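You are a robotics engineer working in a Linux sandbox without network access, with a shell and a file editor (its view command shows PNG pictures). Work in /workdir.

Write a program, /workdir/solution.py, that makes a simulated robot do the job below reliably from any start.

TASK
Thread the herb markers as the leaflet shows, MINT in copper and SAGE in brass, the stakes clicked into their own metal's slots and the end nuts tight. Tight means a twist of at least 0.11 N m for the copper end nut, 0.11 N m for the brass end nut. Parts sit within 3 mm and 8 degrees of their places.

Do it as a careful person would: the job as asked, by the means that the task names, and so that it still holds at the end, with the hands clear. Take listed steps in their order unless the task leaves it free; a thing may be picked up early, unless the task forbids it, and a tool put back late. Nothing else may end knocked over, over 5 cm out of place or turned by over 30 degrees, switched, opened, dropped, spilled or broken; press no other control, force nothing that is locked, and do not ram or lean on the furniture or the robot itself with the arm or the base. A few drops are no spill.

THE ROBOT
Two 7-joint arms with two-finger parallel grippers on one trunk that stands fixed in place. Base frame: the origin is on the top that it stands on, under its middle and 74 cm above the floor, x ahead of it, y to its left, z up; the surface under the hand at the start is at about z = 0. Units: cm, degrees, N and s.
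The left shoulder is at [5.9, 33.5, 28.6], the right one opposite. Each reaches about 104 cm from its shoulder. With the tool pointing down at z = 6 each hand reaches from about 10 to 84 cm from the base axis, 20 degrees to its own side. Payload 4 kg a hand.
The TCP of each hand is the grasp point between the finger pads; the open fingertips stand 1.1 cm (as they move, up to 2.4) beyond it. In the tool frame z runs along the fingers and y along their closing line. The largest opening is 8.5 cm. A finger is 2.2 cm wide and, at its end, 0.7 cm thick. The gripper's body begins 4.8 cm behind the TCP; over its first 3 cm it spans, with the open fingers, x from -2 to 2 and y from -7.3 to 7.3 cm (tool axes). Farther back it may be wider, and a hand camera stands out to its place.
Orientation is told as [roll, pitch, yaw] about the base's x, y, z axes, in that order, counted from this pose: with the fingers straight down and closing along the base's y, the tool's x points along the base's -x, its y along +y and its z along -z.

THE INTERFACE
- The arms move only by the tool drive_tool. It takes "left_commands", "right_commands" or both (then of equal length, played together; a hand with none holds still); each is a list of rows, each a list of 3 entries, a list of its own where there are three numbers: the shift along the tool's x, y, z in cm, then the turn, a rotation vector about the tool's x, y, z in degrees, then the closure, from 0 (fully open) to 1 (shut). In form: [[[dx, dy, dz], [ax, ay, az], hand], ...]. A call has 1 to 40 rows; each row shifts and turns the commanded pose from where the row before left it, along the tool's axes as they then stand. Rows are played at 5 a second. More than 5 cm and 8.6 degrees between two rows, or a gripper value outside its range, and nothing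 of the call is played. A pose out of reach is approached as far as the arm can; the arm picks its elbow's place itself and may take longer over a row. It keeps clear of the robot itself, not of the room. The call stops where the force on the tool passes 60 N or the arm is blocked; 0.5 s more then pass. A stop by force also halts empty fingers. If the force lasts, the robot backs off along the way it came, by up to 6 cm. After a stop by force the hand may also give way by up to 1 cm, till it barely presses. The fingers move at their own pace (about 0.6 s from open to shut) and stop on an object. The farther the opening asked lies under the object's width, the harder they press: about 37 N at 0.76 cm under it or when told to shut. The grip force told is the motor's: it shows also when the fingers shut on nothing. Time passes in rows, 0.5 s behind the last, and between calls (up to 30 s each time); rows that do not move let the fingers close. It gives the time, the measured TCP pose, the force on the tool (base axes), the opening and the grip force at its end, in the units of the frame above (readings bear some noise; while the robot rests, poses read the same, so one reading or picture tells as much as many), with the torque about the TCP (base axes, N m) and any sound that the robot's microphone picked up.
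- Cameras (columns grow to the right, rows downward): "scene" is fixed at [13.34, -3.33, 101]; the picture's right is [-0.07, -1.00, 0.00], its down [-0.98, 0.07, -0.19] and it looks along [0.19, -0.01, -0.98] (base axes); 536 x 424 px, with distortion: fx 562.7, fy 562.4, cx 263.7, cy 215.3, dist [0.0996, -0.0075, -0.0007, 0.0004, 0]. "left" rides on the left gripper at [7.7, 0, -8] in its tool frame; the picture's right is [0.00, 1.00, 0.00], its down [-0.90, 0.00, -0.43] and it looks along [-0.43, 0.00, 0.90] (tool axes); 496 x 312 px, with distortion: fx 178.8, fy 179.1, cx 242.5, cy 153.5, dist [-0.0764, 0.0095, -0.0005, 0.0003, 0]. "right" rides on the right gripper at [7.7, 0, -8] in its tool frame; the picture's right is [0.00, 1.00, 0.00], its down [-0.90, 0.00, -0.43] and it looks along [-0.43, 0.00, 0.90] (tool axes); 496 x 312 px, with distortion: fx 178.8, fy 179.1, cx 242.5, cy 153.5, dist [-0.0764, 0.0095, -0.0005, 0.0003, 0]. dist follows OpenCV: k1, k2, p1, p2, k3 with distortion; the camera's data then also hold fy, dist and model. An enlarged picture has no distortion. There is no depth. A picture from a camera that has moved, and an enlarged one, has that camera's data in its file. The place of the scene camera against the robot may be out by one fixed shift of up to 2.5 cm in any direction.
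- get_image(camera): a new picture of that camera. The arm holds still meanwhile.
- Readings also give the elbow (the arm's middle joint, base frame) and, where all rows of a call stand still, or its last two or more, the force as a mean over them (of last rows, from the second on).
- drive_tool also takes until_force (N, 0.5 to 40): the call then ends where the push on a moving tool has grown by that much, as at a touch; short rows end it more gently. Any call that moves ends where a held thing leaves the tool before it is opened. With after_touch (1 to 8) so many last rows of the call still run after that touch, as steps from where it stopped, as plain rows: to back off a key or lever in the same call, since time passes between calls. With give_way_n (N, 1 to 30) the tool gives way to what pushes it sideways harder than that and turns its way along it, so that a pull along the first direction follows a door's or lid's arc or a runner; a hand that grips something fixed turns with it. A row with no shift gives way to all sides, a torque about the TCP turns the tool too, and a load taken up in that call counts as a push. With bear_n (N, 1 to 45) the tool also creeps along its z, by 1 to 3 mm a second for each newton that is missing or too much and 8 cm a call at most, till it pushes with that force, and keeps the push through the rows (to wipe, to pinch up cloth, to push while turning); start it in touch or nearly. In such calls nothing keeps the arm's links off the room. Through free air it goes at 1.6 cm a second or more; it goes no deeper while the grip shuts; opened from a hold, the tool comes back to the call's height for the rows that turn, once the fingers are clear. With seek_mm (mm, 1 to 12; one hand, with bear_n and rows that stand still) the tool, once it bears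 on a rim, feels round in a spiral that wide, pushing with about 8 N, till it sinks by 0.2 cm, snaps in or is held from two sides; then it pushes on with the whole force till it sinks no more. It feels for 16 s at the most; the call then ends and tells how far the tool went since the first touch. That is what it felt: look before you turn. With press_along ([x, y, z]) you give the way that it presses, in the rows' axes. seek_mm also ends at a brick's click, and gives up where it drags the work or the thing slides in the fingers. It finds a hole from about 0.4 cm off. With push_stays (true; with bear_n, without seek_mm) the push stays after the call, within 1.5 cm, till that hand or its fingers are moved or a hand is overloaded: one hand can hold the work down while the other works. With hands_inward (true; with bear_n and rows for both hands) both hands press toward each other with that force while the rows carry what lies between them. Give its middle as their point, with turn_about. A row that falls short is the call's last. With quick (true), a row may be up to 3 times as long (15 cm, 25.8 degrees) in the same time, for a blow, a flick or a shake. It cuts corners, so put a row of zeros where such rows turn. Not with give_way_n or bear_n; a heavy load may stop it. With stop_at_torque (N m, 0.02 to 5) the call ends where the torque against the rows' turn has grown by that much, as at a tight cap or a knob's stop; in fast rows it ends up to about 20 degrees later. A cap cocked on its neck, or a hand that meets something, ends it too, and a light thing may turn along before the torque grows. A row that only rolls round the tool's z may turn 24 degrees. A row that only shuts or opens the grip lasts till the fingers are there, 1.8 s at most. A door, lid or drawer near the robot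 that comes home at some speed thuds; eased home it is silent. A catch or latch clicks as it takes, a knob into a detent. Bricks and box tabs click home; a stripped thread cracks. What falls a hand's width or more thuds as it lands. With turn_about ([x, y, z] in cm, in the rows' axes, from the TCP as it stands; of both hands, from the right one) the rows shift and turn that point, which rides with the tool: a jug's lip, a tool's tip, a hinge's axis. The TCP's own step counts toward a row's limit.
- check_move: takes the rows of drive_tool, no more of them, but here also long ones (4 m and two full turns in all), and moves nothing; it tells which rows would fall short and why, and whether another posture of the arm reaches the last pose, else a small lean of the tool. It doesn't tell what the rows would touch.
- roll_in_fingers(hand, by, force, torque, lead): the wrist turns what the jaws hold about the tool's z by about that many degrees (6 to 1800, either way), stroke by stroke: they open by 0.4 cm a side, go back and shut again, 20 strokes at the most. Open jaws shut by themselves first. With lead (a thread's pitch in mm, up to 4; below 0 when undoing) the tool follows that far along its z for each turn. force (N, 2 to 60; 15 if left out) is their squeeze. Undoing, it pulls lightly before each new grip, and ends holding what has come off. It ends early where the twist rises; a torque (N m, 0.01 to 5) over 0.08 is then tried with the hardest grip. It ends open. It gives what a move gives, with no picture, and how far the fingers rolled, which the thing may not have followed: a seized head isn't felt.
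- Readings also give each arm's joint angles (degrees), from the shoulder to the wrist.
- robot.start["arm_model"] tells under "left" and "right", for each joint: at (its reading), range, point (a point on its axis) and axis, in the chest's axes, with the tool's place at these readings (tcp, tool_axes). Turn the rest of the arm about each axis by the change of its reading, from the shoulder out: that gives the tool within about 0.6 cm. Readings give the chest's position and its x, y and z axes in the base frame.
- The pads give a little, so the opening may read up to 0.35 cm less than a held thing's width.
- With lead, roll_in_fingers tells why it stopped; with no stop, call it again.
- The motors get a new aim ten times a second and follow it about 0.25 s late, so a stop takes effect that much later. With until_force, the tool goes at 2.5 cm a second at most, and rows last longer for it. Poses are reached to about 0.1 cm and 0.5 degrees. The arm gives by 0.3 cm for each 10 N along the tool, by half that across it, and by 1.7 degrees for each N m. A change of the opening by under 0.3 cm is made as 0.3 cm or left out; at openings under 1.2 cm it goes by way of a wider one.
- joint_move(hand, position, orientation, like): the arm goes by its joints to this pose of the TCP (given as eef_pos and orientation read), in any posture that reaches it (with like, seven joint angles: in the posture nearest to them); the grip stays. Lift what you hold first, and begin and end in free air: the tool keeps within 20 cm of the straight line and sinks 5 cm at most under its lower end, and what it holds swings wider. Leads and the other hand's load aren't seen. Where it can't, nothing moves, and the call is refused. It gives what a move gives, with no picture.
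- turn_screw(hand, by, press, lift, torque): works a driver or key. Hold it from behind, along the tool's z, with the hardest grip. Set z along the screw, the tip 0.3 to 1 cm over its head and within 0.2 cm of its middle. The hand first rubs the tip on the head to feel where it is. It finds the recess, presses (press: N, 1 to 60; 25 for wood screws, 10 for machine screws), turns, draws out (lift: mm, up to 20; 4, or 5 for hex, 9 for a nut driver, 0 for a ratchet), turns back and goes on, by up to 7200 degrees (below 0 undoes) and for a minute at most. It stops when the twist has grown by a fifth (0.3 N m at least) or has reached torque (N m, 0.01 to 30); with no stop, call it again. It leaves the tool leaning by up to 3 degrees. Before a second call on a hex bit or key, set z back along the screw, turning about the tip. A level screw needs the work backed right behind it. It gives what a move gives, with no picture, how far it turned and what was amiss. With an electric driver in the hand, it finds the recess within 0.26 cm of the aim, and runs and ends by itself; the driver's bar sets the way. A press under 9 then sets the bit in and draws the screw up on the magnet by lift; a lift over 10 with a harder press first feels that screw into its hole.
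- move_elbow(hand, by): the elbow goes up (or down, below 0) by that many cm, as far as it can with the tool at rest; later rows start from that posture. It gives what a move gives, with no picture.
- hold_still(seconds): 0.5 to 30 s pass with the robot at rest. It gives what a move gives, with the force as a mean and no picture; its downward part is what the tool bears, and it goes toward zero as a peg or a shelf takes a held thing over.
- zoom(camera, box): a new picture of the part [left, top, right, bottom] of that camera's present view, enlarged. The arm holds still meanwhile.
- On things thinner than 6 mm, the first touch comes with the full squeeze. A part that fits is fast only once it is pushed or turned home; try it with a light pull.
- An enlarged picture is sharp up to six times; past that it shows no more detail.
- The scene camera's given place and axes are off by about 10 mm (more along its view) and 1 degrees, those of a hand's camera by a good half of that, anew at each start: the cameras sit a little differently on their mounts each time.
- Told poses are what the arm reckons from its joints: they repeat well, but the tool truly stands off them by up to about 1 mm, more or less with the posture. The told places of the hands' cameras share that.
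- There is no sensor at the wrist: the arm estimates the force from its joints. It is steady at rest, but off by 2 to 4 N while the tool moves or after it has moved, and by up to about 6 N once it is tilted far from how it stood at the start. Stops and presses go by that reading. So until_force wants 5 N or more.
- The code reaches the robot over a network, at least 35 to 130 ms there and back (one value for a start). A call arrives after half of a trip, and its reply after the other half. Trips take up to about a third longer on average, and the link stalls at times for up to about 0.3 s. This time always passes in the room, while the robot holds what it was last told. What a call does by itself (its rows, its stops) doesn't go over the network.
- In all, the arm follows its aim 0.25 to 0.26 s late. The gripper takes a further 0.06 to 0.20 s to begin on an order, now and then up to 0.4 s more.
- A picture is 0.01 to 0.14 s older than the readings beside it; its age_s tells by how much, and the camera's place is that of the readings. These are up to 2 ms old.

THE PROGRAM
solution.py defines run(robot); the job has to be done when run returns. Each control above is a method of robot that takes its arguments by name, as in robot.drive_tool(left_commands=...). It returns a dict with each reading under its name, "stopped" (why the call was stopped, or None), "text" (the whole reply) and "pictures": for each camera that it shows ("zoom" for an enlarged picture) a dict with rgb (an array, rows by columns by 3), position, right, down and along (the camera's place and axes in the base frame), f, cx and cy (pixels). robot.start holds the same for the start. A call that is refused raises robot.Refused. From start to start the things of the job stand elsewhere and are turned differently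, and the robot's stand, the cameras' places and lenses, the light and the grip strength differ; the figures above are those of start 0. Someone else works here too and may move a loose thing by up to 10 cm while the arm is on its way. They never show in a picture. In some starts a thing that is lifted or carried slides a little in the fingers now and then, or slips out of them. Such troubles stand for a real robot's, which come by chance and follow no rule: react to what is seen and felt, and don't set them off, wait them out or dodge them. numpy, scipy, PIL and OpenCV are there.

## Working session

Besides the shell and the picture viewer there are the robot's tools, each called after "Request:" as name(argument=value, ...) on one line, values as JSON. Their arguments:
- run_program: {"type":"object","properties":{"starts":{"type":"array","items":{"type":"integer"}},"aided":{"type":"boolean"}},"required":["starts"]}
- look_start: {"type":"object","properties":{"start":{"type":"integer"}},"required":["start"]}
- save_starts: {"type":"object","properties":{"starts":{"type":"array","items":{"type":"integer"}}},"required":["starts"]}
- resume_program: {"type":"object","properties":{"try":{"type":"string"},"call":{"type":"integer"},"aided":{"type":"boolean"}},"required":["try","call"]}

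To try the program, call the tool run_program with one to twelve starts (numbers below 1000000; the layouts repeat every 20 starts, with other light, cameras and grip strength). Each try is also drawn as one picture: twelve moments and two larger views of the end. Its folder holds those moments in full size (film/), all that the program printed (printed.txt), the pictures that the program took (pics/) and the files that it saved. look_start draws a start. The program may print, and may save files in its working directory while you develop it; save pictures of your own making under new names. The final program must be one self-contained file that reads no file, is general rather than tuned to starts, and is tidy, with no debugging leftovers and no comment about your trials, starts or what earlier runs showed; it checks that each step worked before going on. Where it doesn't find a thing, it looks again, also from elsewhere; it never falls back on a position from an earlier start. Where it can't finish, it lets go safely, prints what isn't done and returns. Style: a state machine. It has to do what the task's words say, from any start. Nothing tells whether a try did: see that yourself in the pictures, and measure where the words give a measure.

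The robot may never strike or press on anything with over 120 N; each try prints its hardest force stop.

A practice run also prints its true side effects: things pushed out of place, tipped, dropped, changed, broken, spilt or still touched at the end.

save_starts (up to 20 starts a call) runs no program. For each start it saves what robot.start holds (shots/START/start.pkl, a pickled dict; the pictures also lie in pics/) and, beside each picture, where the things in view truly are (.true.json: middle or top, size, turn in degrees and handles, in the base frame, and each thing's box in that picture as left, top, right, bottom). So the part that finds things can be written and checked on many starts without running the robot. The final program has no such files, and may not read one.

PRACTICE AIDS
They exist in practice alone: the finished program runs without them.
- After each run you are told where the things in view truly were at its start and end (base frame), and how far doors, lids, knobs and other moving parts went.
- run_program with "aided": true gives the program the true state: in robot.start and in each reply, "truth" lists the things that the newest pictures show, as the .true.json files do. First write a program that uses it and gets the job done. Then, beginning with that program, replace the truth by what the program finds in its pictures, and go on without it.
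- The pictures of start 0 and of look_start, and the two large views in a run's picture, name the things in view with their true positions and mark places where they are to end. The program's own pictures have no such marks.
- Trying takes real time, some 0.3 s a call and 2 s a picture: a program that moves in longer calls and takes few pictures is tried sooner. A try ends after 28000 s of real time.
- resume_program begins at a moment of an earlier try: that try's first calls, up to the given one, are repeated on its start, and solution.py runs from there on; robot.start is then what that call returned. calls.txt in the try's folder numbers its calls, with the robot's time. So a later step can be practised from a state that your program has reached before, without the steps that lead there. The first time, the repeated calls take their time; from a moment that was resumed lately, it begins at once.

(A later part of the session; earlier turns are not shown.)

```bash
cd /workdir && cat dev/m_job.py
```

```text
# ---------------------------------------------------------------- the job

Step = collections.namedtuple("Step", "metal kind")
STEPS = [Step(metal, None) for metal in WORDS] + [Step(metal, GLASS_BEAD) for metal in WORDS]
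STEPS += [Step(metal, CUBES[WORDS[metal][-layer]]) for layer in (1, 2, 3, 4) for metal in ("brass", "copper")]
STEPS += [Step(metal, NUTS[metal]) for metal in WORDS]

OVERVIEWS = np.array([(30, 23, 0), (30, -23, 0), (31, 0, 0), (21, 12, 0), (21, -12, 0), (43, 14, 0), (43, -14, 0),
                      (24, 34, 0), (24, -38, 0), (42, 34, 0), (42, -38, 0)], float)
CALIBRATION_VIEWS = ((-45, 0, 7), (-135, 0, -7), (-180, 25, 0), (-225, 0, 7), (-90, -20, -7), (0, 20, 0), (45, 0, -7))
OVER_RODS = JIG_TOP + ROD_TIP + 6.5
TOUCH, HARDEST_PUSH = 6.0, 50.0
NUT_TORQUE, NUT_PITCH, NUT_TURN, NUT_STROKE = 0.17, 0.8, 1600, 90
DRAG_PER_LAYER, JIG_LEEWAY = 0.8, 1.5
MOST_SETBACKS = 12

State = enum.Enum("State", "SURVEY CALIBRATE NEXT_STEP SEARCH FIND_STAKE PICK_STAKE HAND_OVER INSERT PRESS "
                           "RETAKE FIND_PART PICK_PART SET_DOWN THREAD START_NUT TIGHTEN CHECK SQUARE RECOVER "
                           "WITHDRAW END")


class Hold:
    """What the working hand holds: the thing's pose in the tool frame and its width between the pads."""

    def __init__(self, frame, width):
        self.frame, self.width = frame, width


class Job:
    """A state machine: each state is the method of the same name, which gives the state that follows."""

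    def __init__(self, robot):
        self.rig = Rig(robot)
        self.bench = Bench(self.rig)
        self.steps = list(STEPS)
        self.overviews, self.wide_views = [], list(self.rig.lenses.values())
        self.uncalibrated = list(HANDS)
        self.hand, self.hold, self.spot = HANDS[0], None, None
        self.ways_out = {}
        self.last_seen = self.on_rod = None
        self.placed = self.tight = False
        self.setbacks = self.searches = self.misses = self.checks = self.turned = 0
        self.failed = State.SURVEY

    def run(self, state=State.SURVEY):
        while state is not State.END:
            try:
                state = getattr(self, state.name.lower())()
            except Setback as setback:
                print(f"{state.name}: {setback}")
                self.setbacks += 1
                self.failed = self.failed if state is State.RECOVER else state
                state = State.END if self.setbacks > MOST_SETBACKS + 3 else State.RECOVER
        for step in self.steps:
            print(f"Not done: {self.describe(step)}")

    @staticmethod
    def describe(step):
        return f"{step.kind.name} on the {step.metal} stake" if step.kind else f"{step.metal} stake in its slot"

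    @property
    def step(self):
        return self.steps[0]

    @property
    def finding(self):
        return State.FIND_PART if self.step.kind else State.FIND_STAKE

    @property
    def head_start(self):
        """How far a bead is set against the way that tightening the nut will drag it round."""
        return DRAG_PER_LAYER * len(self.bench.stacks[self.step.metal])

    def hand_for(self, place):
        return "left" if place[1] > self.bench.jig[1, 3] / 2 else "right"

    def with_either_hand(self, action):
        """Does something with the working hand; where that cannot reach, the other one takes over."""
        try:
            return action()
        except OutOfReach:
            self.rig.park(self.hand)
            self.hand = OTHER[self.hand]
            return action()

    # --- holding

    def take_hold(self, frame, width):
        self.hold = Hold(frame, width)
        self.rig.loads[self.hand] = np.array([[*frame[:3, 3], 1.3]]) if self.step.kind else stake_balls(frame)

    def end_hold(self):
        self.rig.loads[self.hand], self.hold = NO_LOAD, None

    def held_pose(self):
        return self.rig.tool(self.hand) @ self.hold.frame

    def slipped_out(self):
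        return self.rig.gap(self.hand) < 0.55 * self.hold.width

    def check_hold(self):
        if self.hold and self.slipped_out():
            raise Setback("it has slipped out of the fingers")

    def measure_hold(self, leeway=0.07):
        """Looks at how a part or a hanging stake sits in the fingers; tells whether it was to be seen."""
        self.check_hold()
        frame, kind = self.held_pose(), self.step.kind
        if kind:
            found = in_fingers(kind, frame, self.rig.look(self.hand, frame[:3, 3], 2.0), leeway)
        else:
            found = hanging_stake(frame, self.rig.look(self.hand, carry(frame, np.outer((-BLADE, 2), Z)), 1.0))
        if found is not None:
            self.take_hold(inverse(self.rig.tool(self.hand)) @ found, self.hold.width)
        return found is not None

    def has_slid(self, shift, angle):
        """Looks at a held part; tells whether it has moved in the fingers by more than so much."""
        held = self.hold.frame
        self.measure_hold()
        return np.linalg.norm((held - self.hold.frame)[:3, 3]) > shift or turn_between(held, self.hold.frame) > angle

    def carry_to(self, goal, posture):
        self.rig.travel(self.hand, goal, posture)
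        self.check_hold()

    def routing(self):
        """The state that deals with what is held."""
        if self.misses >= 2:
            return State.SET_DOWN
        if not self.step.kind:
            if angle_between(self.hold.frame[:3, 2], -Z) < 25:
                return State.INSERT
            return State.HAND_OVER if rod_grasps(self.hold.frame) else State.SET_DOWN
        return State.THREAD if readiness(self.step.kind, self.hold.frame, self.hold.width) <= 1 else State.SET_DOWN

    # --- close quarters

    def mark_way_out(self, hand, direction, goal):
        self.ways_out[hand] = (direction, goal[:3, 3] @ direction)

    def come_out(self, hand):
        """Takes a hand back from close quarters into free air."""
        if hand in self.ways_out:
            (direction, level), here = self.ways_out[hand], self.rig.aims[hand]
            self.rig.go(hand, shifted(here, direction * max(level - here[:3, 3] @ direction, 0)), 2.0)
            del self.ways_out[hand]

    def feel_to(self, hand, goal, step, slack=0.0):
        """A slow move that ends at a touch; tells whether it came within the slack of its goal."""
        arrived = self.rig.glide(hand, goal, step, until_force=TOUCH)
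        return arrived or np.linalg.norm(self.rig.tool(hand)[:3, 3] - goal[:3, 3]) < slack

    def pick_up(self, plan, tool):
        """Comes down on a thing as planned and shuts the fingers on it."""
        rig, hand = self.rig, self.hand
        self.mark_way_out(hand, Z, shifted(tool, LIFT * Z))
        rig.go(hand, tool @ pose(place=-2.4 * Z))
        if not self.feel_to(hand, tool, 0.5, 0.2):
            raise Setback("the fingers met something on their way down")
        if not min(plan.width, 1.8) - 0.3 < rig.grip(hand, 0) < plan.width + 0.3:
            raise Setback("the fingers did not close on it")
        self.take_hold(plan.held, plan.width)

    def close_on_rod(self, hand):
        if abs(self.rig.grip(hand, 0) - ROD_WIDTH) > 0.2:
            raise Setback("the fingers did not close on the rod")

    def ease_in(self, level):
        """Gets what is held past a rim and under a height by bearing on it and, where it sticks, by feeling round."""
        rig, hand, sticks = self.rig, self.hand, 0
        self.check_hold()
        while sticks < 2 and self.held_pose()[2, 3] > level:
            before, down = self.held_pose()[2, 3], rig.tool(hand)[:3, :3].T @ -Z
            search = {"seek_mm": 4} if sticks else {}
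            rig.drive(hand, rig.rest_rows(hand, 10), bear_n=8, press_along=down.tolist(), **search)
            rig.aims[hand] = rig.tool(hand)
            self.check_hold()
            sticks = sticks + 1 if self.held_pose()[2, 3] > before - 0.3 else 0
        return self.held_pose()[2, 3] <= level

    def mark_placed(self):
        """From here on the thing counts as being on its rod or in its slot, till a check shows otherwise."""
        self.placed, self.checks = True, 0
        self.bench.stacks.setdefault(self.step.metal, [])
        self.bench.publish()
        self.mark_way_out(self.hand, Z, pose(place=Z * OVER_RODS))

    def leave_on_rod(self):
        """Lets go of what has been put in its place and lifts the hand off the rod."""
        self.mark_placed()
        self.rig.grip(self.hand, 3.0)
        self.end_hold()
        self.come_out(self.hand)
        return State.CHECK

    # --- looking

    def look_at_jig(self, spare=1.0):
        """Looks at the jig past what the hand holds; gives how far it has moved, or None if it is not seen."""
        view = self.rig.look(self.hand, carry(self.bench.jig, JIG_CORNERS), spare)
        view.screens += self.rig.load_blocks(self.hand)
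        return self.bench.track_jig(view)

    def check_jig(self):
        """Looks at the jig, if need be from elsewhere, so that the next moves go by where it stands now."""
        rig, hand, moved = self.rig, self.hand, self.look_at_jig()
        if moved is None:
            moved = self.look_at_jig(12)
        if moved is None:
            here, posture = rig.aims[hand], rig.joints(hand)
            rig.take_vantage(hand, self.bench.jig[:3, 3], 30, shunned=[here])
            moved = self.look_at_jig(6)
            if moved is not None and moved <= JIG_LEEWAY:
                self.carry_to(here, posture)
        if moved is None or moved > JIG_LEEWAY:
            raise Setback("the jig is not where it was")

    def overview(self, middle):
        hand = "left" if middle[1] >= 0 else "right"
        tool = self.rig.viewpoint(middle, 45, 0, 11)
        self.rig.park(OTHER[hand])
        if not self.rig.reaches(hand, [tool]) or self.rig.hand_room(hand, tool)[0] < 2:
            tool = self.rig.take_vantage(hand, middle, 40, 11)[0]
        else:
            self.rig.travel(hand, tool)
        corners = grid((-21, 21), (-30, 30), [0.0]) @ turn(Z, heading(tool[:3, 0])).T
        return hand, self.rig.look(hand, middle + corners)

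    def look_in_stereo(self, points, spare, shunned=()):
        second = self.with_either_hand(
            lambda: self.rig.take_vantage(self.hand, np.mean(points, axis=0), 21, 0, (-7, 7), shunned))[1]
        views = [self.rig.look(self.hand, points, spare)]
        self.rig.go(self.hand, second)
        return views + [self.rig.look(self.hand, points, spare)]

    # --- states: getting to know the bench

    def survey(self):
        for middle in OVERVIEWS[len(self.overviews):max(len(self.overviews) + 1, 3)]:
            hand, view = self.overview(middle)
            self.overviews.append(view)
            self.wide_views.append(self.rig.look_round(hand))
        self.bench.find_fixtures(self.overviews, self.wide_views)
        return State.CALIBRATE

    def calibrate(self):
        rig, bench, hand, views = self.rig, self.bench, self.uncalibrated[0], []
        rig.park(OTHER[hand])
        rig.screens = bench.leaflet
        for yaw, lean, aside in CALIBRATION_VIEWS:
            tool = rig.viewpoint(bench.jig[:3, 3], 20, yaw + 15 * rig.arms[hand].side + 20 * self.setbacks, lean, aside)
            if len(views) < 6 and rig.hand_room(hand, tool)[0] > 2 and rig.reaches(hand, [tool]):
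                rig.travel(hand, tool)
                views.append(rig.look(hand, carry(bench.jig, JIG_CORNERS), 1.5))
        jig = settle_eye(views, bench.jig)
        if jig is None:
            bench.track_jig(self.overview(bench.jig[:3, 3] * (1, 1, 0))[1])
            raise Setback("the views of the jig do not agree")
        self.uncalibrated.pop(0)
        bench.jig = copper_first(jig, views)
        bench.publish()
        if self.uncalibrated:
            return State.CALIBRATE
        bench.find_surroundings(self.overviews, self.wide_views)
        for view, middle in zip(self.overviews, OVERVIEWS):
            view.screens += rig.screens
            bench.take_in(view, middle, ON_RAILS)
        return State.NEXT_STEP

    def next_step(self):
        self.setbacks = self.searches = self.misses = self.turned = 0
        self.last_seen, self.placed, self.tight = None, False, False
        return self.finding if self.steps else State.WITHDRAW

    def search(self):
        """Takes another overview, beginning where the thing was last seen."""
        middles = list(OVERVIEWS)
        if self.last_seen is not None:
            last = np.clip(self.last_seen, (20, -36, 0), (44, 32, 0))
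            middles = [last] + sorted(middles, key=lambda middle: np.linalg.norm(middle - last))
        if self.searches >= len(middles):
            print(f"Nothing is to be found for: {self.describe(self.step)}")
            return State.WITHDRAW
        middle, self.searches = middles[self.searches], self.searches + 1
        view = self.overview(middle)[1]
        if view.frames(carry(self.bench.jig, JIG_CORNERS)).all():
            self.bench.track_jig(view)
        self.bench.track_boards(view)
        self.bench.take_in(view, middle, 1.5)
        return self.finding

    # --- states: the stakes

    def find_stake(self):
        metal, bench = self.step.metal, self.bench
        if metal not in bench.stakes:
            return State.SEARCH
        guess = bench.stakes[metal]
        self.hand, self.last_seen = self.hand_for(guess[:3, 3]), guess[:3, 3]
        crosswise = [pose(downward(heading(guess[:3, 2]) + yaw)) for yaw in (90, -90)]
        views = self.look_in_stereo(carry(guess, STAKE_ENDS), 2.0, crosswise)
        bench.note_stake(metal, locate_stake(metal, guess, views))
        return State.PICK_STAKE if metal in bench.stakes else State.SEARCH

    def pick_stake(self):
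        rig, metal = self.rig, self.step.metal
        stake, self.searches = self.bench.stakes[metal], 0
        plan = self.with_either_hand(lambda: plan_stake_grasp(rig, self.hand, metal, stake))
        rig.grip(self.hand, plan.opening)
        rig.travel(self.hand, plan.hover, plan.posture)
        view = rig.look(self.hand, carry(stake, np.outer((-BLADE, 4), Z)), 1.0)
        seen, share = fit(STAKE, stake, [view], (0.3, 0.3, 0.02, 0.01, 0.01, 1), (0.3, 0.2, 0.1, 0.05), np.eye(3))
        if share < 0.4:
            raise Setback("the stake is not where it was")
        self.pick_up(plan, seen @ inverse(stake) @ plan.tool)
        self.bench.note_stake(metal, None)
        self.come_out(self.hand)
        return self.routing()

    def hand_over(self):
        """The other hand takes the stake's rod end on, so that it can hold the stake upright."""
        rig, giver, taker = self.rig, self.hand, OTHER[self.hand]
        self.check_hold()
        rig.park(taker)
        self.misses += 1
        giving, posture, grasp = plan_hand_over(rig, giver, self.hold.frame)
        self.carry_to(giving, posture)
        rig.grip(taker, 3.0)
        guess = self.held_pose()
        (before, _), posture = rig.choose(taker, [(0, [guess @ grasp @ pose(place=-9 * Z), guess @ grasp])])
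< truncated lines 334-340 >
...self.hold.width)
        if turn_between(stake, guess) > 25:
            return self.routing()
        tool = stake @ grasp
        rig.go(taker, tool @ pose(place=-7.5 * Z))
        self.mark_way_out(taker, -tool[:3, 2], before)
        if not self.feel_to(taker, tool, 0.5, 0.7):
            raise Setback("the fingers met something on their way to the rod")
        self.close_on_rod(taker)
        self.end_hold()
        self.hand, self.misses, frame = taker, 0, inverse(rig.tool(taker)) @ stake
        self.take_hold(shifted(frame, -frame[1, 3] * Y), ROD_WIDTH)
        del self.ways_out[taker]
        self.mark_way_out(giver, -giving[:3, 2], giving @ pose(place=-APPROACH * Z))
        rig.grip(giver, 3.5)
        self.come_out(giver)
        return State.INSERT

    def insert(self):
        rig, bench, hand, metal = self.rig, self.bench, self.hand, self.step.metal
        rig.park(OTHER[hand])
        self.measure_hold()

        def tool_for(yaw, height):
            return bench.seat(metal) @ pose(turn(Z, yaw), Z * height) @ inverse(self.hold.frame)

        options = [(0, [tool_for(yaw, height) for height in (BLADE + 3.5, -0.6)], yaw) for yaw in (0, 180)]
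        tools, posture, yaw = rig.choose(hand, [option for option in options
                                                if rig.hand_room(hand, option[1], load=NO_LOAD).min() > 0.5])
        self.carry_to(tools[0], posture)
        self.check_jig()
        self.measure_hold()
        self.mark_way_out(hand, Z, tools[0])
        self.misses += 1
        for _ in range(3):
            rig.go(hand, tool_for(yaw, BLADE + 1.2))
            self.measure_hold()
            rig.go(hand, rig.corrected(hand, tool_for(yaw, BLADE + 0.6)))
            self.feel_to(hand, shifted(rig.aims[hand], -1.8 * Z), 0.2)
            if self.held_pose()[2, 3] < JIG_TOP + BLADE - 0.45:
                break
        rig.sounds = ""
        if not self.ease_in(JIG_TOP + BLADE - 0.9):
            raise Setback("the blade did not find the slot")
        return State.PRESS

    def press(self):
        """Slides the blade down its slot and pushes till it clicks."""
        rig, hand = self.rig, self.hand
        self.mark_placed()
        spare = self.held_pose()[2, 3] - JIG_TOP - 0.7
        if spare > 0:
            self.feel_to(hand, shifted(rig.aims[hand], -spare * Z), 0.5)
            self.ease_in(JIG_TOP + 1.1)
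        aim = rig.aims[hand]
        for _ in range(30):
            clicked, aim = "snap" in rig.sounds or "click" in rig.sounds, shifted(aim, -0.3 * Z)
            rig.glide(hand, aim, 0.15)
            if clicked or rig.state["stopped"] or rig.force(hand)[2] > HARDEST_PUSH:
                break
            rig.aims[hand] = aim
        if not rig.state["stopped"]:
            rig.aims[hand] = aim
            rig.glide(hand, rig.tool(hand))
        return self.leave_on_rod()

    def retake(self):
        """Takes hold of the rod of a stake that stands in its slot but is not home."""
        self.misses += 1
        height = self.on_rod[2, 3] + ROD_TIP + PALM + 0.6
        self.come_round(heading(self.bench.jig[:3, 0]) + np.array([0, 180]), height, [])
        self.close_on_rod(self.hand)
        self.take_hold(inverse(self.rig.tool(self.hand)) @ self.on_rod, ROD_WIDTH)
        self.rig.sounds = ""
        return State.PRESS

    # --- states: the small parts

    def find_part(self):
        spot = self.bench.likeliest(self.step.kind, self.searches / 3)
        if spot is None:
            return State.SEARCH
        self.spot, self.hand = spot, self.hand_for(spot.place)
        if spot.kind is self.step.kind:
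            return State.PICK_PART
        spot.looks.append(self.rig.tool(self.hand))
        views = self.look_in_stereo([spot.place], 2.0, spot.looks[:-1])
        spot.looks[-1] = views[0].tool
        self.bench.identify(spot, views)
        if spot.kind is None and not self.searches:
            self.last_seen = spot.place
            return State.SEARCH
        return State.FIND_PART

    def pick_part(self):
        rig, spot, kind = self.rig, self.spot, self.step.kind
        self.last_seen, self.searches, plans = spot.place, 0, []
        for hand in (self.hand, OTHER[self.hand]):
            if not plans or plans[0][0].cost > 11:
                rig.park(OTHER[hand])
                plans += [(plan, hand) for plan in [plan_grasp(rig, hand, spot)] if plan]
        spot.kind, spot.looks = None, []
        if not plans:
            raise Setback(f"there is no way to grasp the {kind.name}")
        plan, hand = min(plans, key=lambda pair: pair[0].cost)
        self.hand = hand
        spot.grasps.append(plan.tool)
        rig.park(OTHER[hand])
        rig.grip(hand, plan.opening)
        rig.travel(hand, plan.hover, plan.posture)
        seen = follow(kind, spot.frame, rig.look(hand, spot.place, 2.2))
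        if seen is None:
            raise Setback(f"the {kind.name} is not where it was")
        tool = (seen @ inverse(spot.frame) if kind.letter else pose(place=seen[:3, 3] - spot.place)) @ plan.tool
        self.pick_up(plan, tool)
        self.bench.remove(spot)
        self.measure_hold(0.4)
        self.come_out(hand)
        return self.routing()

    def put_down(self):
        rig, hand, kind = self.rig, self.hand, self.step.kind
        for _ in range(3):
            (above, tool), posture = plan_set_down(rig, self.bench, hand, kind, self.hold.frame, self.hold.width)
            self.carry_to(above, posture)
            if not (kind and self.has_slid(0.15, 6)):
                break
        self.mark_way_out(hand, Z, above)
        rig.go(hand, shifted(tool, 2 * Z))
        self.lower_and_let_go(tool)

    def lower_and_let_go(self, tool):
        rig, hand = self.rig, self.hand
        self.feel_to(hand, tool, 0.4)
        self.last_seen = self.held_pose()[:3, 3]
        if not self.step.kind:
            self.bench.note_stake(self.step.metal, self.held_pose())
        self.mark_way_out(hand, Z, shifted(rig.aims[hand], LIFT * Z))
        rig.grip(hand, self.hold.width + 1.4)
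        self.end_hold()
        self.come_out(hand)

    def set_down(self):
        """Puts the thing on the table, to take it anew with a better grasp."""
        self.put_down()
        kind, self.misses = self.step.kind, 0
        if kind:
            self.bench.add(Spot(self.last_seen, turn(Z, kind.hue)[:2, 0] * kind.strength))
        self.setbacks += 0.5
        return self.finding if self.setbacks < MOST_SETBACKS else State.WITHDRAW

    def thread(self):
        rig, bench, hand, (metal, kind) = self.rig, self.bench, self.hand, self.step
        rig.park(OTHER[hand])

        def tool_for(yaw, bottom):
            part = bench.seat(metal) @ pose(turn(Z, yaw + self.head_start), Z * (bottom + kind.half))
            return part @ inverse(kind.righted(self.hold.frame, -Z))

        def lowest():
            return max(bench.stack_height(metal) + 0.1, ROD_TIP + PALM + 0.35 - self.hold.frame[2, 3] - kind.half)

        options = []
        for yaw in range(0, 360, 90 if kind.letter else 30):
            tools = [tool_for(yaw, bottom) for bottom in (ROD_TIP + 3, lowest())]
            room = rig.hand_room(hand, tools, 3.0, but=(metal,), load=NO_LOAD).min()
            cost = max(2 - room, 0) if room > 0.3 else np.inf
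            if kind.shape is NUT:
                posture = rig.posture(hand, tools)[0]
                cost += np.inf if posture is None else 4 - rig.arms[hand].wrist_room(posture) / 90
            options.append((cost, tools, yaw))
        tools, posture, yaw = rig.choose(hand, options)
        self.carry_to(tools[0], posture)
        self.check_jig()
        if self.has_slid(0.08, 2) and kind.shape is NUT or self.routing() is not State.THREAD:
            return State.SET_DOWN
        self.mark_way_out(hand, Z, tools[0])
        self.misses += 1
        rig.go(hand, tool_for(yaw, ROD_TIP + 1.2))
        rig.go(hand, rig.corrected(hand, tool_for(yaw, ROD_TIP + 0.5)))
        self.feel_to(hand, shifted(rig.aims[hand], -1.7 * Z), 0.2)
        on_tip, (least, most) = JIG_TOP + ROD_TIP + kind.half, (0.2, 0.8) if kind.shape is NUT else (0.9, np.inf)
        if not self.ease_in(on_tip - least) or self.held_pose()[2, 3] < on_tip - most:
            raise Setback(f"the {kind.name} did not find the rod")
        if kind.shape is NUT:
            return State.START_NUT
        self.feel_to(hand, shifted(rig.aims[hand], Z * (JIG_TOP + lowest() + kind.half - self.held_pose()[2, 3])), 0.5)
        return self.leave_on_rod()

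    def start_nut(self):
        """Gives the nut its first turn without letting go of it."""
        rig, hand = self.rig, self.hand
        self.mark_placed()
        down = rig.tool(hand)[:3, :3].T @ -Z
        count = int(np.clip((rig.arms[hand].wrist_room(rig.joints(hand)) - 15) // 8, 1, 40))
        rig.drive(hand, [[[0.0] * 3, (8 * down).tolist(), 1.0]] * count, turn_about=self.hold.frame[:3, 3].tolist(),
                  bear_n=5, press_along=down.tolist())
        rig.aims[hand] = rig.tool(hand)
        return self.leave_on_rod()

    def come_round(self, yaws, height, twists):
        """Lowers the open fingers round the top part of the stack, at a yaw from which the hand can twist so far."""
        rig, hand, metal, options = self.rig, self.hand, self.step.metal, []
        place = self.bench.seat(metal)[:2, 3]
        for yaw in yaws:
            tools = [pose(downward(yaw), (*place, OVER_RODS))]
            tools += [pose(downward(yaw + twist), (*place, height)) for twist in (0, *twists)]
            if rig.hand_room(hand, tools, 3.4, but=(metal,)).min() > 0.3:
                options.append((0, tools))
        (above, around, *_), posture = rig.choose(hand, options)
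        rig.grip(hand, 3.4)
        rig.travel(hand, above, posture)
        self.check_jig()
        around[:2, 3] = self.bench.seat(metal)[:2, 3]
        self.mark_way_out(hand, Z, above)
        if not self.feel_to(hand, around, 0.5, 0.3):
            raise Setback("the fingers met something on their way down the stake")

    def tighten(self):
        """Screws the nut down, centring the hand anew for each stroke. If it seems tight early, it is tried again."""
        rig, hand = self.rig, self.hand
        self.misses += 1
        height = JIG_TOP + self.bench.stack_height(self.step.metal) + 0.6 + fingertip(1.7)
        self.come_round(range(0, 360, 30), height, (-NUT_STROKE / 2, -NUT_STROKE))
        centred, stuck = rig.aims[hand], False
        for _ in range(2 * NUT_TURN // NUT_STROKE):
            reply = rig.call("roll_in_fingers", hand=hand, by=NUT_STROKE, force=15, torque=NUT_TORQUE, lead=NUT_PITCH)
            rig.aims[hand] = rig.tool(hand)
            self.turned += reply["fingers rolled"]
            was_stuck, stuck = stuck, "torque asked" in str(reply["stopped"])
            if stuck and (was_stuck or self.turned > NUT_TURN):
                self.tight = True
                return self.leave_on_rod()
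            rig.go(hand, centred)
        raise Setback("the nut does not come tight")

    def twist_to_square(self):
        return wrap(heading(self.bench.jig[:3, 0]) + self.head_start - heading(self.on_rod[:3, 0]), 90)

    def square(self):
        """Turns the top cube square to the jig."""
        rig, hand, cube, twist = self.rig, self.hand, self.on_rod, self.twist_to_square()
        self.misses += 1
        height = max(cube[2, 3] + fingertip(1.8) - 0.5, JIG_TOP + ROD_TIP + PALM + 0.35)
        self.come_round(heading(cube[:3, 0]) + np.arange(0, 360, 90), height, [twist])
        rig.grip(hand, 1.6)
        rig.go(hand, rig.aims[hand] @ pose(turn(Z, -twist)))
        return self.leave_on_rod()

    def check(self):
        """Looks, from another side each time, whether the thing sits in its place."""
        rig, bench, hand, (metal, kind) = self.rig, self.bench, self.hand, self.step
        self.checks += 1
        in_stack = pose(place=Z * (bench.stack_height(metal) + kind.half if kind else 0))
        here, aside = rig.aims[hand], rig.aims[hand] @ pose(place=6 * X)
        if self.checks == 1 and rig.line_room(hand, here, aside) > 1.5 and rig.reaches(hand, [here, aside]):
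            rig.go(hand, aside)
        else:
            rig.take_vantage(hand, (bench.seat(metal) @ in_stack)[:3, 3] + Z, 24, -25, shunned=[here])
        self.look_at_jig()
        place = bench.seat(metal) @ in_stack
        view = rig.look(hand, place[:3, 3], 2.5)
        view.screens = [screen for screen in view.screens if screen not in rig.things.get(metal, [])]
        self.on_rod = on_axis(kind, place, view)
        if self.on_rod is not None and kind in NUTS.values() and not self.tight:
            return State.TIGHTEN
        if self.on_rod is None or abs(self.on_rod[2, 3] - place[2, 3]) > 0.25:
            if self.checks < 4:
                return State.CHECK
            if self.on_rod is not None and self.misses < 4 and (self.tight or not kind):
                return State.TIGHTEN if kind else State.RETAKE
            self.placed = self.tight = False
            if not kind:
                bench.stacks.pop(metal, None)
                bench.publish()
            raise Setback(f"not to be seen: {self.describe(self.step)}")
        if kind and kind.letter and abs(self.twist_to_square()) > 3 and self.misses < 4:
            return State.SQUARE
        if kind:
            bench.stacks[metal].append(kind)
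            bench.publish()
        self.steps.pop(0)
        return State.NEXT_STEP

    # --- states: when something has gone wrong, and the end

    def recover(self):
        rig = self.rig
        if self.hold and (self.placed or self.slipped_out()):
            self.last_seen, self.searches = self.held_pose()[:3, 3], 0
            self.end_hold()
            if np.linalg.norm((self.last_seen - self.bench.seat(self.step.metal)[:3, 3])[:2]) < 3:
                self.mark_placed()
        for hand in list(self.ways_out):
            rig.aims[hand] = rig.tool(hand)
            if rig.gap(hand) < 2.4 and not (self.hold and self.hand == hand):
                rig.grip(hand, 2.8)
            self.come_out(hand)
        if self.setbacks >= MOST_SETBACKS or not self.steps:
            return State.WITHDRAW
        if self.uncalibrated:
            return self.failed
        if self.hold:
            return self.routing()
        if self.placed:
            self.checks = max(self.checks, 1)
            return State.CHECK
        return State.SEARCH

    def withdraw(self):
        """Puts down what is still held and takes both hands clear."""
        if self.hold and self.failed is State.WITHDRAW:
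            lowest = place_balls(self.rig.aims[self.hand], self.rig.loads[self.hand])[..., 2].min()
            self.lower_and_let_go(shifted(self.rig.aims[self.hand], (0.9 - lowest) * Z))
        elif self.hold:
            self.put_down()
        for hand in HANDS:
            self.rig.park(hand)
        return State.END


def run(robot):
    Job(robot).run()
```

```bash
cd /workdir && for r in runs/03[5-8]_start*; do [ -f $r/trace.txt ] && awk -v R=$(basename $r) '/^== /{st=$2; what=$0; sub(/.* : /,"",what)} /plan_grasp/{pg=$0} /in_fingers/{inf=$0} /held thing left the tool/{print R, st, what; print "     ", pg; print "     ", inf; print "     ", substr($0,1,110)}' $r/trace.txt; done | cut -c1-170; echo; for r in runs/03[5-8]_start*; do [ -f $r/trace.txt ] && grep -hE "^== (SET_DOWN|THREAD|INSERT|HAND_OVER)" $r/trace.txt; done | awk '{print $2}' | sort | uniq -c
```

```text
035_start39 SET_DOWN brass end nut on the brass stake
          plan_grasp: right cost 5.5 tool z[-0.3   0.3  -0.91] y[-0.71 -0.71  0.  ] opening 3.3 held [0.4  0.   2.01] z[-0.42  0.   -0.91]
          in_fingers: agree 0.81 held [0.38 0.01 2.01] z[-0.42 -0.   -0.91] change [-0.02  0.01 -0.  ] 0.0 
        #549 t=1178 joint_move right  -> [ 36.82 -43.22   9.95] z[-0.09  0.41 -0.91] yaw 101 gap 0.0 F[-1.6  2.  -0.
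035_start39 THREAD brass end nut on the brass stake
          plan_grasp: right cost 0.1 tool z[-0.  0. -1.] y[ 0.71 -0.71 -0.  ] opening 3.3 held [0.   0.   1.81] z[-0. -0. -1.]
          in_fingers: agree 0.70 held [-0.01  0.03  1.81] z[-0. -0. -1.] change [-0.01  0.03 -0.  ] 0.0 
        #583 t=1257 joint_move right  -> [ 41.81 -22.56  24.29] z[ 0.06  0.02 -1.  ] yaw -37 gap 0.0 F[-1.1  0.9  0.
036_start34 PICK_PART copper end nut on the copper stake
          plan_grasp: right cost 0.1 tool z[ 0.  0. -1.] y[0.97 0.26 0.  ] opening 3.3 held [0.   0.   1.81] z[ 0.  0. -1.]
          in_fingers: agree 0.75 held [0.06 0.04 1.81] z[ 0. -0. -1.] change [ 0.06  0.04 -0.  ] 0.0 
        #503 t=958 drive_tool right  -> [ 43.16 -13.59   9.22] z[ 0. -0. -1.] yaw -75 gap 0.0 F[-0.3  0.1 -0.1] stop
036_start42 THREAD M bead on the copper stake
          plan_grasp: left cost 1.8 tool z[-0.17  0.02 -0.98] y[ 0.1   0.99 -0.  ] opening 3.4 held [0.   0.   2.21] z[ 0.17  0.   -0.98]
          in_fingers: agree 0.68 held [-0.02  0.04  2.21] z[ 0.17  0.   -0.98] change [-0.02  0.04  0.  ] 0.0 
        #541 t=979 joint_move left  -> [25.64 21.02 10.92] z[-0.17  0.02 -0.98] yaw -6 gap 0.0 F[ 0.8  1.9 -2.3] sto
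037_start50 PICK_PART brass end nut on the brass stake
          plan_grasp: right cost 4.8 tool z[-0.06 -0.06 -1.  ] y[-0.71  0.71 -0.  ] opening 3.3 held [0.7  0.   2.01] z[ 0.09 -0.   -1.  ]
          in_fingers: agree 0.56 held [0.62 0.02 2.01] z[ 0.09  0.   -1.  ] change [-0.08  0.02 -0.  ] 0.0 
        #497 t=1093 drive_tool right  -> [ 27.14 -22.05  10.59] z[-0.07 -0.06 -1.  ] yaw 45 gap 0.0 F[ 0.1 -0.4  0.5
037_start53 THREAD G bead on the brass stake
          plan_grasp: right cost 0.1 tool z[ 0.  0. -1.] y[ 0.86 -0.51  0.  ] opening 3.4 held [0.   0.   2.21] z[ 0.  0. -1.]
          in_fingers: agree 0.69 held [-0.02  0.05  2.21] z[ 0.  0. -1.] change [-0.02  0.05  0.  ] 0.0 
        #284 t=607 joint_move right  -> [39.23 -6.74 14.57] z[ 0.06  0.01 -1.  ] yaw -112 gap 0.0 F[ 0.9 -0.7 -0.3] 
037_start54 THREAD copper end nut on the copper stake
          plan_grasp: right cost 0.1 tool z[-0. -0. -1.] y[-0.71 -0.71  0.  ] opening 3.3 held [0.   0.   1.81] z[-0.  0. -1.]
          in_fingers: agree 0.70 held [0.   0.02 1.81] z[-0.  0. -1.] change [ 0.    0.02 -0.  ] 0.0 
        #509 t=954 joint_move right  -> [ 51.16 -23.2   27.37] z[ 0.12 -0.15 -0.98] yaw 133 gap 0.0 F[ 0.6  0.4 -2.2
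037_start57 THREAD E bead on the brass stake
          plan_grasp: left cost 0.1 tool z[ 0.  0. -1.] y[-0.99 -0.12  0.  ] opening 3.4 held [0.   0.   2.21] z[ 0.  0. -1.]
          in_fingers: agree 0.66 held [-0.02  0.01  2.21] z[ 0. -0. -1.] change [-0.02  0.01  0.  ] 0.0 
        #190 t=443 joint_move left  -> [37.43 17.87 13.62] z[ 0. -0. -1.] yaw 91 gap 0.0 F[-1.1 -0.4 -1.2] heard: th
037_start58 THREAD copper end nut on the copper stake
          plan_grasp: right cost 0.5 tool z[-0.  0. -1.] y[ 0.5  -0.87 -0.  ] opening 3.3 held [0.   0.   1.81] z[ 0. -0. -1.]
          in_fingers: agree 0.73 held [-0.09  0.01  1.81] z[-0. -0. -1.] change [-0.09  0.01 -0.  ] 0.0 
        #459 t=873 joint_move right  -> [ 35.76 -16.77  23.35] z[-0.   -0.01 -1.  ] yaw -84 gap 0.0 F[ 2.7 -1.   0.7
038_start70 SET_DOWN A bead on the brass stake
          plan_grasp: right cost 9.1 tool z[ 0.34 -0.01 -0.94] y[ 0.03  1.   -0.  ] opening 3.4 held [0.   0.   2.21] z[ 0.94  0.   -0.34]
          in_fingers: agree 0.70 held [-0.    0.03  2.21] z[ 0.94  0.   -0.34] change [-0.    0.03 -0.  ] 0.0 
        #309 t=635 joint_move right  -> [ 28.52 -12.    13.94] z[-0.65 -0.   -0.76] yaw -27 gap 0.0 F[ 1.3  1.1 -1.1
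038_start76 SET_DOWN N bead on the copper stake
          plan_grasp: right cost 7.8 tool z[ 0.17 -0.3  -0.94] y[0.87 0.49 0.  ] opening 3.4 held [0.   0.   2.21] z[-0.94  0.    0.34]
          in_fingers: agree 0.69 held [ 0.04 -0.    2.21] z[-0.94  0.    0.34] change [ 0.04 -0.    0.  ] 0.0 
        #361 t=722 joint_move right  -> [27.65 16.07  9.12] z[ 0.11 -0.19 -0.98] yaw -73 gap 0.0 F[ 1.1  0.2 -0.2] s
038_start76 PICK_PART brass end nut on the brass stake
          plan_grasp: left cost 10.4 tool z[-0.07  0.25 -0.97] y[-0.96 -0.27  0.  ] opening 3.3 held [0.   0.   2.01] z[ 0.97 -0.   -0.26]
          in_fingers: agree 0.70 held [-0.04  0.01  2.01] z[ 0.97 -0.   -0.26] change [-0.04  0.01 -0.  ] 0.0 
        #690 t=1443 drive_tool left  -> [ 9.8  -6.38  9.82] z[-0.07  0.25 -0.97] yaw 106 gap 0.0 F[ 0.1 -1.   0.6] s
038_start76 SET_DOWN brass end nut on the brass stake
          plan_grasp: left cost 9.4 tool z[-0.13 -0.22 -0.97] y[ 0.86 -0.51 -0.  ] opening 3.3 held [0.   0.   2.01] z[ 0.97  0.   -0.26]
          in_fingers: agree 0.67 held [0.01 0.01 2.01] z[ 0.97 -0.   -0.26] change [ 0.01  0.01 -0.  ] 0.0 
        #730 t=1557 joint_move left  -> [32.41 14.49 13.83] z[-0.13 -0.22 -0.97] yaw -120 gap 0.0 F[-0.1 -1.  -0.2] 
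038_start77 SET_DOWN S bead on the brass stake
          plan_grasp: right cost 12.6 tool z[ 0.  0. -1.] y[0.29 0.96 0.  ] opening 3.4 held [0.   0.   2.21] z[1. 0. 0.]
          in_fingers: agree 0.68 held [ 0.   -0.02  2.21] z[-0.94  0.    0.34] change [ 0.   -0.02 -0.  ] 0.0 
        #377 t=721 joint_move left  -> [29.94  9.35  9.88] z[ 0.27  0.21 -0.94] yaw 36 gap 0.0 F[-0.3  1.9 -0.3] sto

     74 HAND_OVER
     78 INSERT
    178 SET_DOWN
    447 THREAD
```

```bash
cd /workdir && cat dev/l_plan.py
```

```text
# ---------------------------------------------------------------- planning grasps

Grasp = collections.namedtuple("Grasp", "cost tool hover posture opening width held")
LEANS = np.arange(-25.0, 61.0, 5.0)
LEANING_UPS = np.column_stack([np.sin(np.radians(LEANS)), 0 * LEANS, -np.cos(np.radians(LEANS))])
APPROACH, LIFT = 6.0, 7.0
WIDEST = 1.9
STAKE_LEANS = (0, 10, -10, 18, -18, 30, -30, 45, -45)
STAKE_GRIPS = ([(COLLAR / 2, x, COLLAR_WIDTH, 3 * abs(x)) for x in (0, 0.7, -0.7)]
               + [(along, 0, ROD_WIDTH, 3 + along / 2) for along in (2.8, 4.5, 6.5)])


def padded_hand(*gaps):
    """The hand at several openings, with room to spare round all but its pads."""
    balls = np.unique(np.vstack([hand_balls(gap) for gap in gaps]), axis=0)
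    return balls + np.outer(balls[:, 3] > 0, (0, 0, 0, 0.5))


def swept(tools, width, spare, backs):
    """The hand at each tool pose, both open and shut on a width, and open on its way there from so far back."""
    on_the_way = [place_balls(tools @ pose(place=-back * Z), padded_hand(width + spare)) for back in backs]
    return np.concatenate([place_balls(tools, padded_hand(width, width + spare)), *on_the_way], axis=1)


def readiness(kind, held, width):
    """A held part's tilt as a share of what threading allows; infinite if it is held too low or crookedly."""
    held = kind.righted(held, -Z)
    tips = carry(inverse(held), grid((-PAD_HALF, PAD_HALF), (-width / 2, width / 2), [fingertip(width)]))
    if tips[:, 2].min() < 0.05 - kind.half or width > WIDEST:
        return np.inf
    return angle_between(held[:3, 2], -Z) / (8 if kind.shape is NUT else 18)


def landings(kind, held, width):
    """For each lean of the tool, the cost of putting a held part down like that, and the TCP's height for it."""
    ups = LEANING_UPS @ held[:3, :3]
    upright = np.abs(ups[:, 2]) if kind.reversible else ups[:, 2]
    lying = np.abs(ups[:, :2]).max(axis=1) if kind.letter else np.linalg.norm(ups[:, :2], axis=1)
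    tilts = np.degrees(np.arccos(np.clip([upright, lying], -1, 1)))
    costs = np.where(tilts <= 20, (tilts / 12) ** 2 + [[0], [8]], 14 + tilts / 10).min(axis=0)
    resting = kind.depth(ups) - LEANING_UPS @ held[:3, 3]
    pads = PAD_HALF * np.abs(LEANING_UPS[:, 0]) - fingertip(width) * LEANING_UPS[:, 2]
    drops = np.maximum(pads + 0.15 - resting, 0.03)
    return costs + (LEANS / 45) ** 2 + 2 * drops + 12 * (drops > 0.6), resting + drops


def stake_balls(held):
    return np.column_stack([carry(held, np.linspace(*STAKE_ENDS, 14)), np.full(14, 0.7)])


def stake_landings(held):
    lowest = (LEANING_UPS @ stake_balls(held)[:, :3].T).min(axis=1)
    return 6 * np.abs(LEANING_UPS @ held[:3, 2]), 1.0 - lowest


def prospect(kind, held, width):
    """What it will cost to get a part that is held like this on to its rod."""
    tilt = readiness(kind, held, width)
    return 3 * tilt if tilt < 0.7 else 4 + landings(kind, held, width)[0].min()


def pinches(kind, frame):
    """Closing lines for the fingers: each with the part's width, its axes once squeezed, and a cost."""
    axes = frame[:3, :3]
    if kind.letter:
        lines = [(sign * axis, 2 * kind.half) for axis in axes.T for sign in (1, -1)]
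    else:
        level = unit(np.cross(axes[:, 2], Z) + 1e-3 * np.cross(axes[:, 2], X))
        lines = [(line, 2 * kind.radius) for line in turn(axes[:, 2], np.arange(0, 360, 15)) @ level]
        lines += [(sign * axes[:, 2], 2 * kind.half) for sign in (1, -1)]
    for line, width in lines:
        slope = abs(angle_between(line, Z) - 90)
        for share in ((1, 0.5, 0) if kind.letter and slope > 10 else (1,)) if slope < 42 else ():
            levelled = unit(line * (1, 1, share))
            yield levelled, width, swing(line, levelled) @ axes, slope * (0.06 - 0.04 * share)
        for askew in (-30, -15, 15, 30, 45) if slope < 10 and (kind.letter or abs(axes[2, 2]) < 0.5) else ():
            crooked = turn(Z, askew) @ line
            yield crooked, 2 * kind.depth(crooked @ axes), axes, 10


def plan_grasp(rig, hand, spot):
    """The grasp of a part that promises the least trouble, or None."""
    kind, options = spot.kind, []
    for line, width, axes, cost in pinches(kind, spot.frame):
        down = unit(line * line[2] - Z)
        for lean in np.arange(-30, 61, 5):
            rotation = np.column_stack([np.cross(line, down), line, down]) @ turn(Y, lean)
            held = pose(rotation.T @ axes, (0, 0, fingertip(width) - kind.hold))
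            repeats = sum(turn_between(pose(rotation), tool) < 35 for tool in spot.grasps)
            own = cost + (lean / 50) ** 2 + 3 * repeats
            outlook = min(prospect(kind, shifted(held, x * X), width) for x in (-0.4, 0, 0.4))
            options.append((own + outlook, own, rotation, axes, width))
    near = {name: [block for block in blocks if block.distance(spot.place) < (16 if isinstance(name, Spot) else 40)]
            for name, blocks in rig.things.items() if name is not spot}
    floors = near.pop("workspace") + near.pop("boards")
    unsure = [block for name in list(near) if name == "cloths" or isinstance(name, Spot) and not name.kind
              for block in near.pop(name)]
    things = [block for blocks in near.values() for block in blocks] + rig.robot_blocks(hand)
    deeper = np.array([0, 0.3, 0.6, -0.35] if kind.letter else [0, 0.3, -0.2])
    offsets, best = grid((0, 0.4, -0.4, 0.7, -0.7), kind.hold + deeper), Grasp(np.inf, *[None] * 6)
    for bound, own, rotation, axes, width in sorted(options, key=lambda option: option[0]):
        if bound >= best.cost:
            break
        tool = pose(rotation, spot.place - rotation[:, 2] * (fingertip(width) - kind.hold))
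        posture, strain = rig.posture(hand, [tool @ pose(place=-APPROACH * Z), tool, shifted(tool, LIFT * Z)])
        if bound + strain >= best.cost:
            continue
        for spare in (1.6, 0.8):
            helds = [pose(rotation.T @ axes, (x, 0, fingertip(width) - depth)) for x, depth in offsets]
            tools = np.array([pose(axes, spot.place) @ inverse(held) for held in helds])
            balls = swept(tools, width, spare, (1.2, 3, APPROACH))
            over_floor, room, leeway = clearance(balls, floors), clearance(balls, things), clearance(balls, unsure)
            costs = (own + strain + 0.8 * (spare < 1) + np.abs(offsets[:, 0]) + np.abs(offsets[:, 1] - kind.hold)
                     + 6 * np.maximum(0.28 - over_floor, 0) + 1.5 * np.maximum(1 - np.minimum(room, leeway), 0)
                     + 15 * (leeway < 0.05) + 1.5 * (offsets[:, 1] < 0))
            for k in np.flatnonzero((over_floor > 0.1) & (room > 0.05)):
                cost = costs[k] + prospect(kind, helds[k], width)
                if cost < best.cost:
                    hover = tools[k] @ pose(place=-APPROACH * Z)
                    best = Grasp(cost, tools[k], hover, posture, width + spare, width, helds[k])
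    return best if best.tool is not None else None


def righting_strain(rig, hand, kind, part):
    """What it will cost to take a lying part from the side of its top, so that it can be stood up."""
    costs = [8.0]
    for yaw in heading(part[:3, 2]) + np.array([0, 180] if kind.reversible else [0]):
        for rotation in (downward(yaw + 180, -25), downward(yaw, 55)):
            tools = [pose(rotation, part[:3, 3] - rotation[:, 2] * back) for back in (2.2 + APPROACH, 2.2)]
            if rig.hand_room(hand, tools, 3.4, ("workspace", "boards"), NO_LOAD).min() > 0.8:
                costs.append(rig.posture(hand, tools)[1])
    return min(costs)


def plan_set_down(rig, bench, hand, kind, held, width):
    """Tool poses above and at a free place for a part (as upright as can be) or a stake (as flat), and a posture."""
    costs, heights = landings(kind, held, width) if kind else stake_landings(held)
    hand_shape, strains, best = padded_hand(width, width + 1.4), {}, (np.inf, None, None)
    floors, things = rig.things["workspace"] + rig.things["boards"], rig.blocks(but=("workspace", "boards"))
    places = bench.free_places(rig.tool(hand)[:3, 3])
    pairs = [(cost + far, k, place) for far, place in places for k, cost in enumerate(costs)]
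    for rank, (bound, k, place) in enumerate(sorted(pairs, key=lambda pair: pair[0])):
        if bound + rank / 50 >= best[0]:
            break
        rotations = [downward(yaw, LEANS[k]) for yaw in range(0, 360, 30)]
        lying = kind and abs((rotations[0] @ held[:3, 2])[2]) < 0.7
        tools = [pose(axes, place - (axes @ held[:3, 3]) * (1, 1, 0) + heights[k] * Z) for axes in rotations]
        rooms = clearance(place_balls(tools, np.vstack([hand_shape, rig.loads[hand]])), things + rig.robot_blocks(hand))
        for tool, over_floor, room in zip(tools, clearance(place_balls(tools, hand_shape), floors), rooms):
            if over_floor > 0.1 and room > 0.3:
                poses, key = [shifted(tool, LIFT * Z), tool], (*place, round(heading((tool @ held)[:3, 2])))
                posture, strain = rig.posture(hand, poses)
                cost = bound + max(1.5 - room, 0) + strain
                if lying and cost < best[0]:
                    if key not in strains:
                        strains[key] = righting_strain(rig, hand, kind, tool @ held)
                    cost += strains[key]
                best = min(best, (cost, poses, posture), key=lambda row: row[0])
    if best[1] is None:
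        raise OutOfReach("there is no place to put it down")
    return best[1:]


def rod_grasps(held):
    """Poses in a held stake's frame from which the other hand can take its rod end on, closing across the blade."""
    if carry(inverse(held), 2 * Z)[2] > COLLAR + 0.9 or abs(held[1, 2]) > 0.5:
        return []
    holder = [block.moved(inverse(held)) for block in hand_blocks(3.5)]
    grasps = [pose(np.column_stack([-side * X, side * Y, -Z]), Z * (ROD_TIP + PALM + 0.6)) for side in (1, -1)]
    return [grasp for grasp in grasps if clearance(place_balls(grasp, hand_balls(2.5)), holder).min() > 0.3]


def stake_pinches(stake):
    """Ways to grasp a lying stake, as a cost, a width and a tool pose: from both sides, or by the collar's faces."""
    axis = stake[:3, 2]
    for side, roll, lean, sunk, (along, x, width, bother) in itertools.product(
            (1, -1), (0, 12, -12, 24, -24), STAKE_LEANS, (0.6, 0.4, 0.18), STAKE_GRIPS):
        line = side * turn(axis, roll) @ unit(np.cross(Z, axis))
        rotation = np.column_stack([-side * axis, line, side * np.cross(line, axis)]) @ turn(Y, lean)
        yield (bother + abs(lean) / 15 + abs(roll) / 10 + 2 * (side < 0) + 4 * (0.6 - sunk), width,
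               pose(rotation, carry(stake, Z * along) + rotation @ (x, 0, sunk - fingertip(width))))
    over_blade, beside_blade = grid((0, -0.6, 0.6), [-0.37]), grid((-PAD_HALF - 0.37, PAD_HALF + 0.37), (0.5, 0.1))
    for side, spin, roll in itertools.product((1, -1), (0, 90, 180, 270), (0, 20, -20)):
        down = stake[:3, :3] @ turn(Z, spin + roll) @ X
        rotation = np.column_stack([side * np.cross(axis, down), side * axis, down])
        for x, sunk in (over_blade if spin % 180 else beside_blade) if down[2] < -0.6 else ():
            yield (3 + abs(roll) / 20 + abs(x) - sunk, COLLAR,
                   pose(rotation, carry(stake, Z * COLLAR / 2) + rotation @ (x, 0, sunk - fingertip(COLLAR))))


def plan_stake_grasp(rig, hand, metal, stake):
    """The grasp of a lying stake: one from which it can be handed over or, failing that, moved to a better place."""
    ways, options = list(stake_pinches(stake)), []
    blocks = [block for block in rig.blocks(but=(metal,)) + rig.robot_blocks(hand) if block.distance(stake[:3, 3]) < 45]
    for width, spare in itertools.product((COLLAR_WIDTH, COLLAR, ROD_WIDTH), (1.4, 0.8)):
        costs, _, tools = zip(*(way for way in ways if way[1] == width))
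        balls = swept(tools, width, spare, (2.5, APPROACH))
        for cost, tool, room in zip(costs, tools, clearance(balls, blocks)):
            if room > 0.05:
                awkward = not all(rod_grasps(shifted(inverse(tool) @ stake, x * X)) for x in (-0.3, 0.3))
                options.append((cost + (spare < 1) + 6 * awkward + 5 * max(0.25 - room, 0),
                                [tool @ pose(place=-APPROACH * Z), tool, shifted(tool, LIFT * Z)], width, spare))
    (hover, tool, _), posture, width, spare = rig.choose(hand, options)
    return Grasp(0, tool, hover, posture, width + spare, width, inverse(tool) @ stake)


def plan_hand_over(rig, giver, held):
    """The giver's pose and posture for offering a stake's rod, and the taker's grasp in the stake's frame."""
    taker, side, best = OTHER[giver], rig.arms[giver].side, (np.inf, None)
    spins = np.array([0, 180]) - heading(held[1, :3])
    for z, x, y, yaw, tilt, spin, grasp in itertools.product(
            (23, 28, 33), (27, 33, 39), (6, 14, 22), (0, 25, -25), (35, 50), spins, rod_grasps(held)):
        stake = pose(turn(Z, yaw) @ turn(X, side * tilt) @ turn(Z, spin), (x, side * y, z))
        giving, taking = stake @ inverse(held), [stake @ grasp @ pose(place=-9 * Z), stake @ grasp]
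        if giving[2, 2] > 0 or best[0] < 1 + z / 50:
            continue
        room = min(clearance(place_balls(giving, np.vstack([hand_balls(3.5), stake_balls(held)])), rig.blocks()).min(),
                   clearance(place_balls(taking, hand_balls(2.5)), rig.blocks()).min())
        if room > 2.5:
            posture, strain = rig.posture(giver, [giving, giving @ pose(place=-APPROACH * Z)])
            if strain + z / 50 < best[0]:
                cost = strain + rig.posture(taker, taking)[1] + z / 50
                best = min(best, (cost, (giving, posture, grasp)), key=lambda pair: pair[0])
    if best[1] is None:
        raise OutOfReach("there is no place to hand the stake over")
    return best[1]
```

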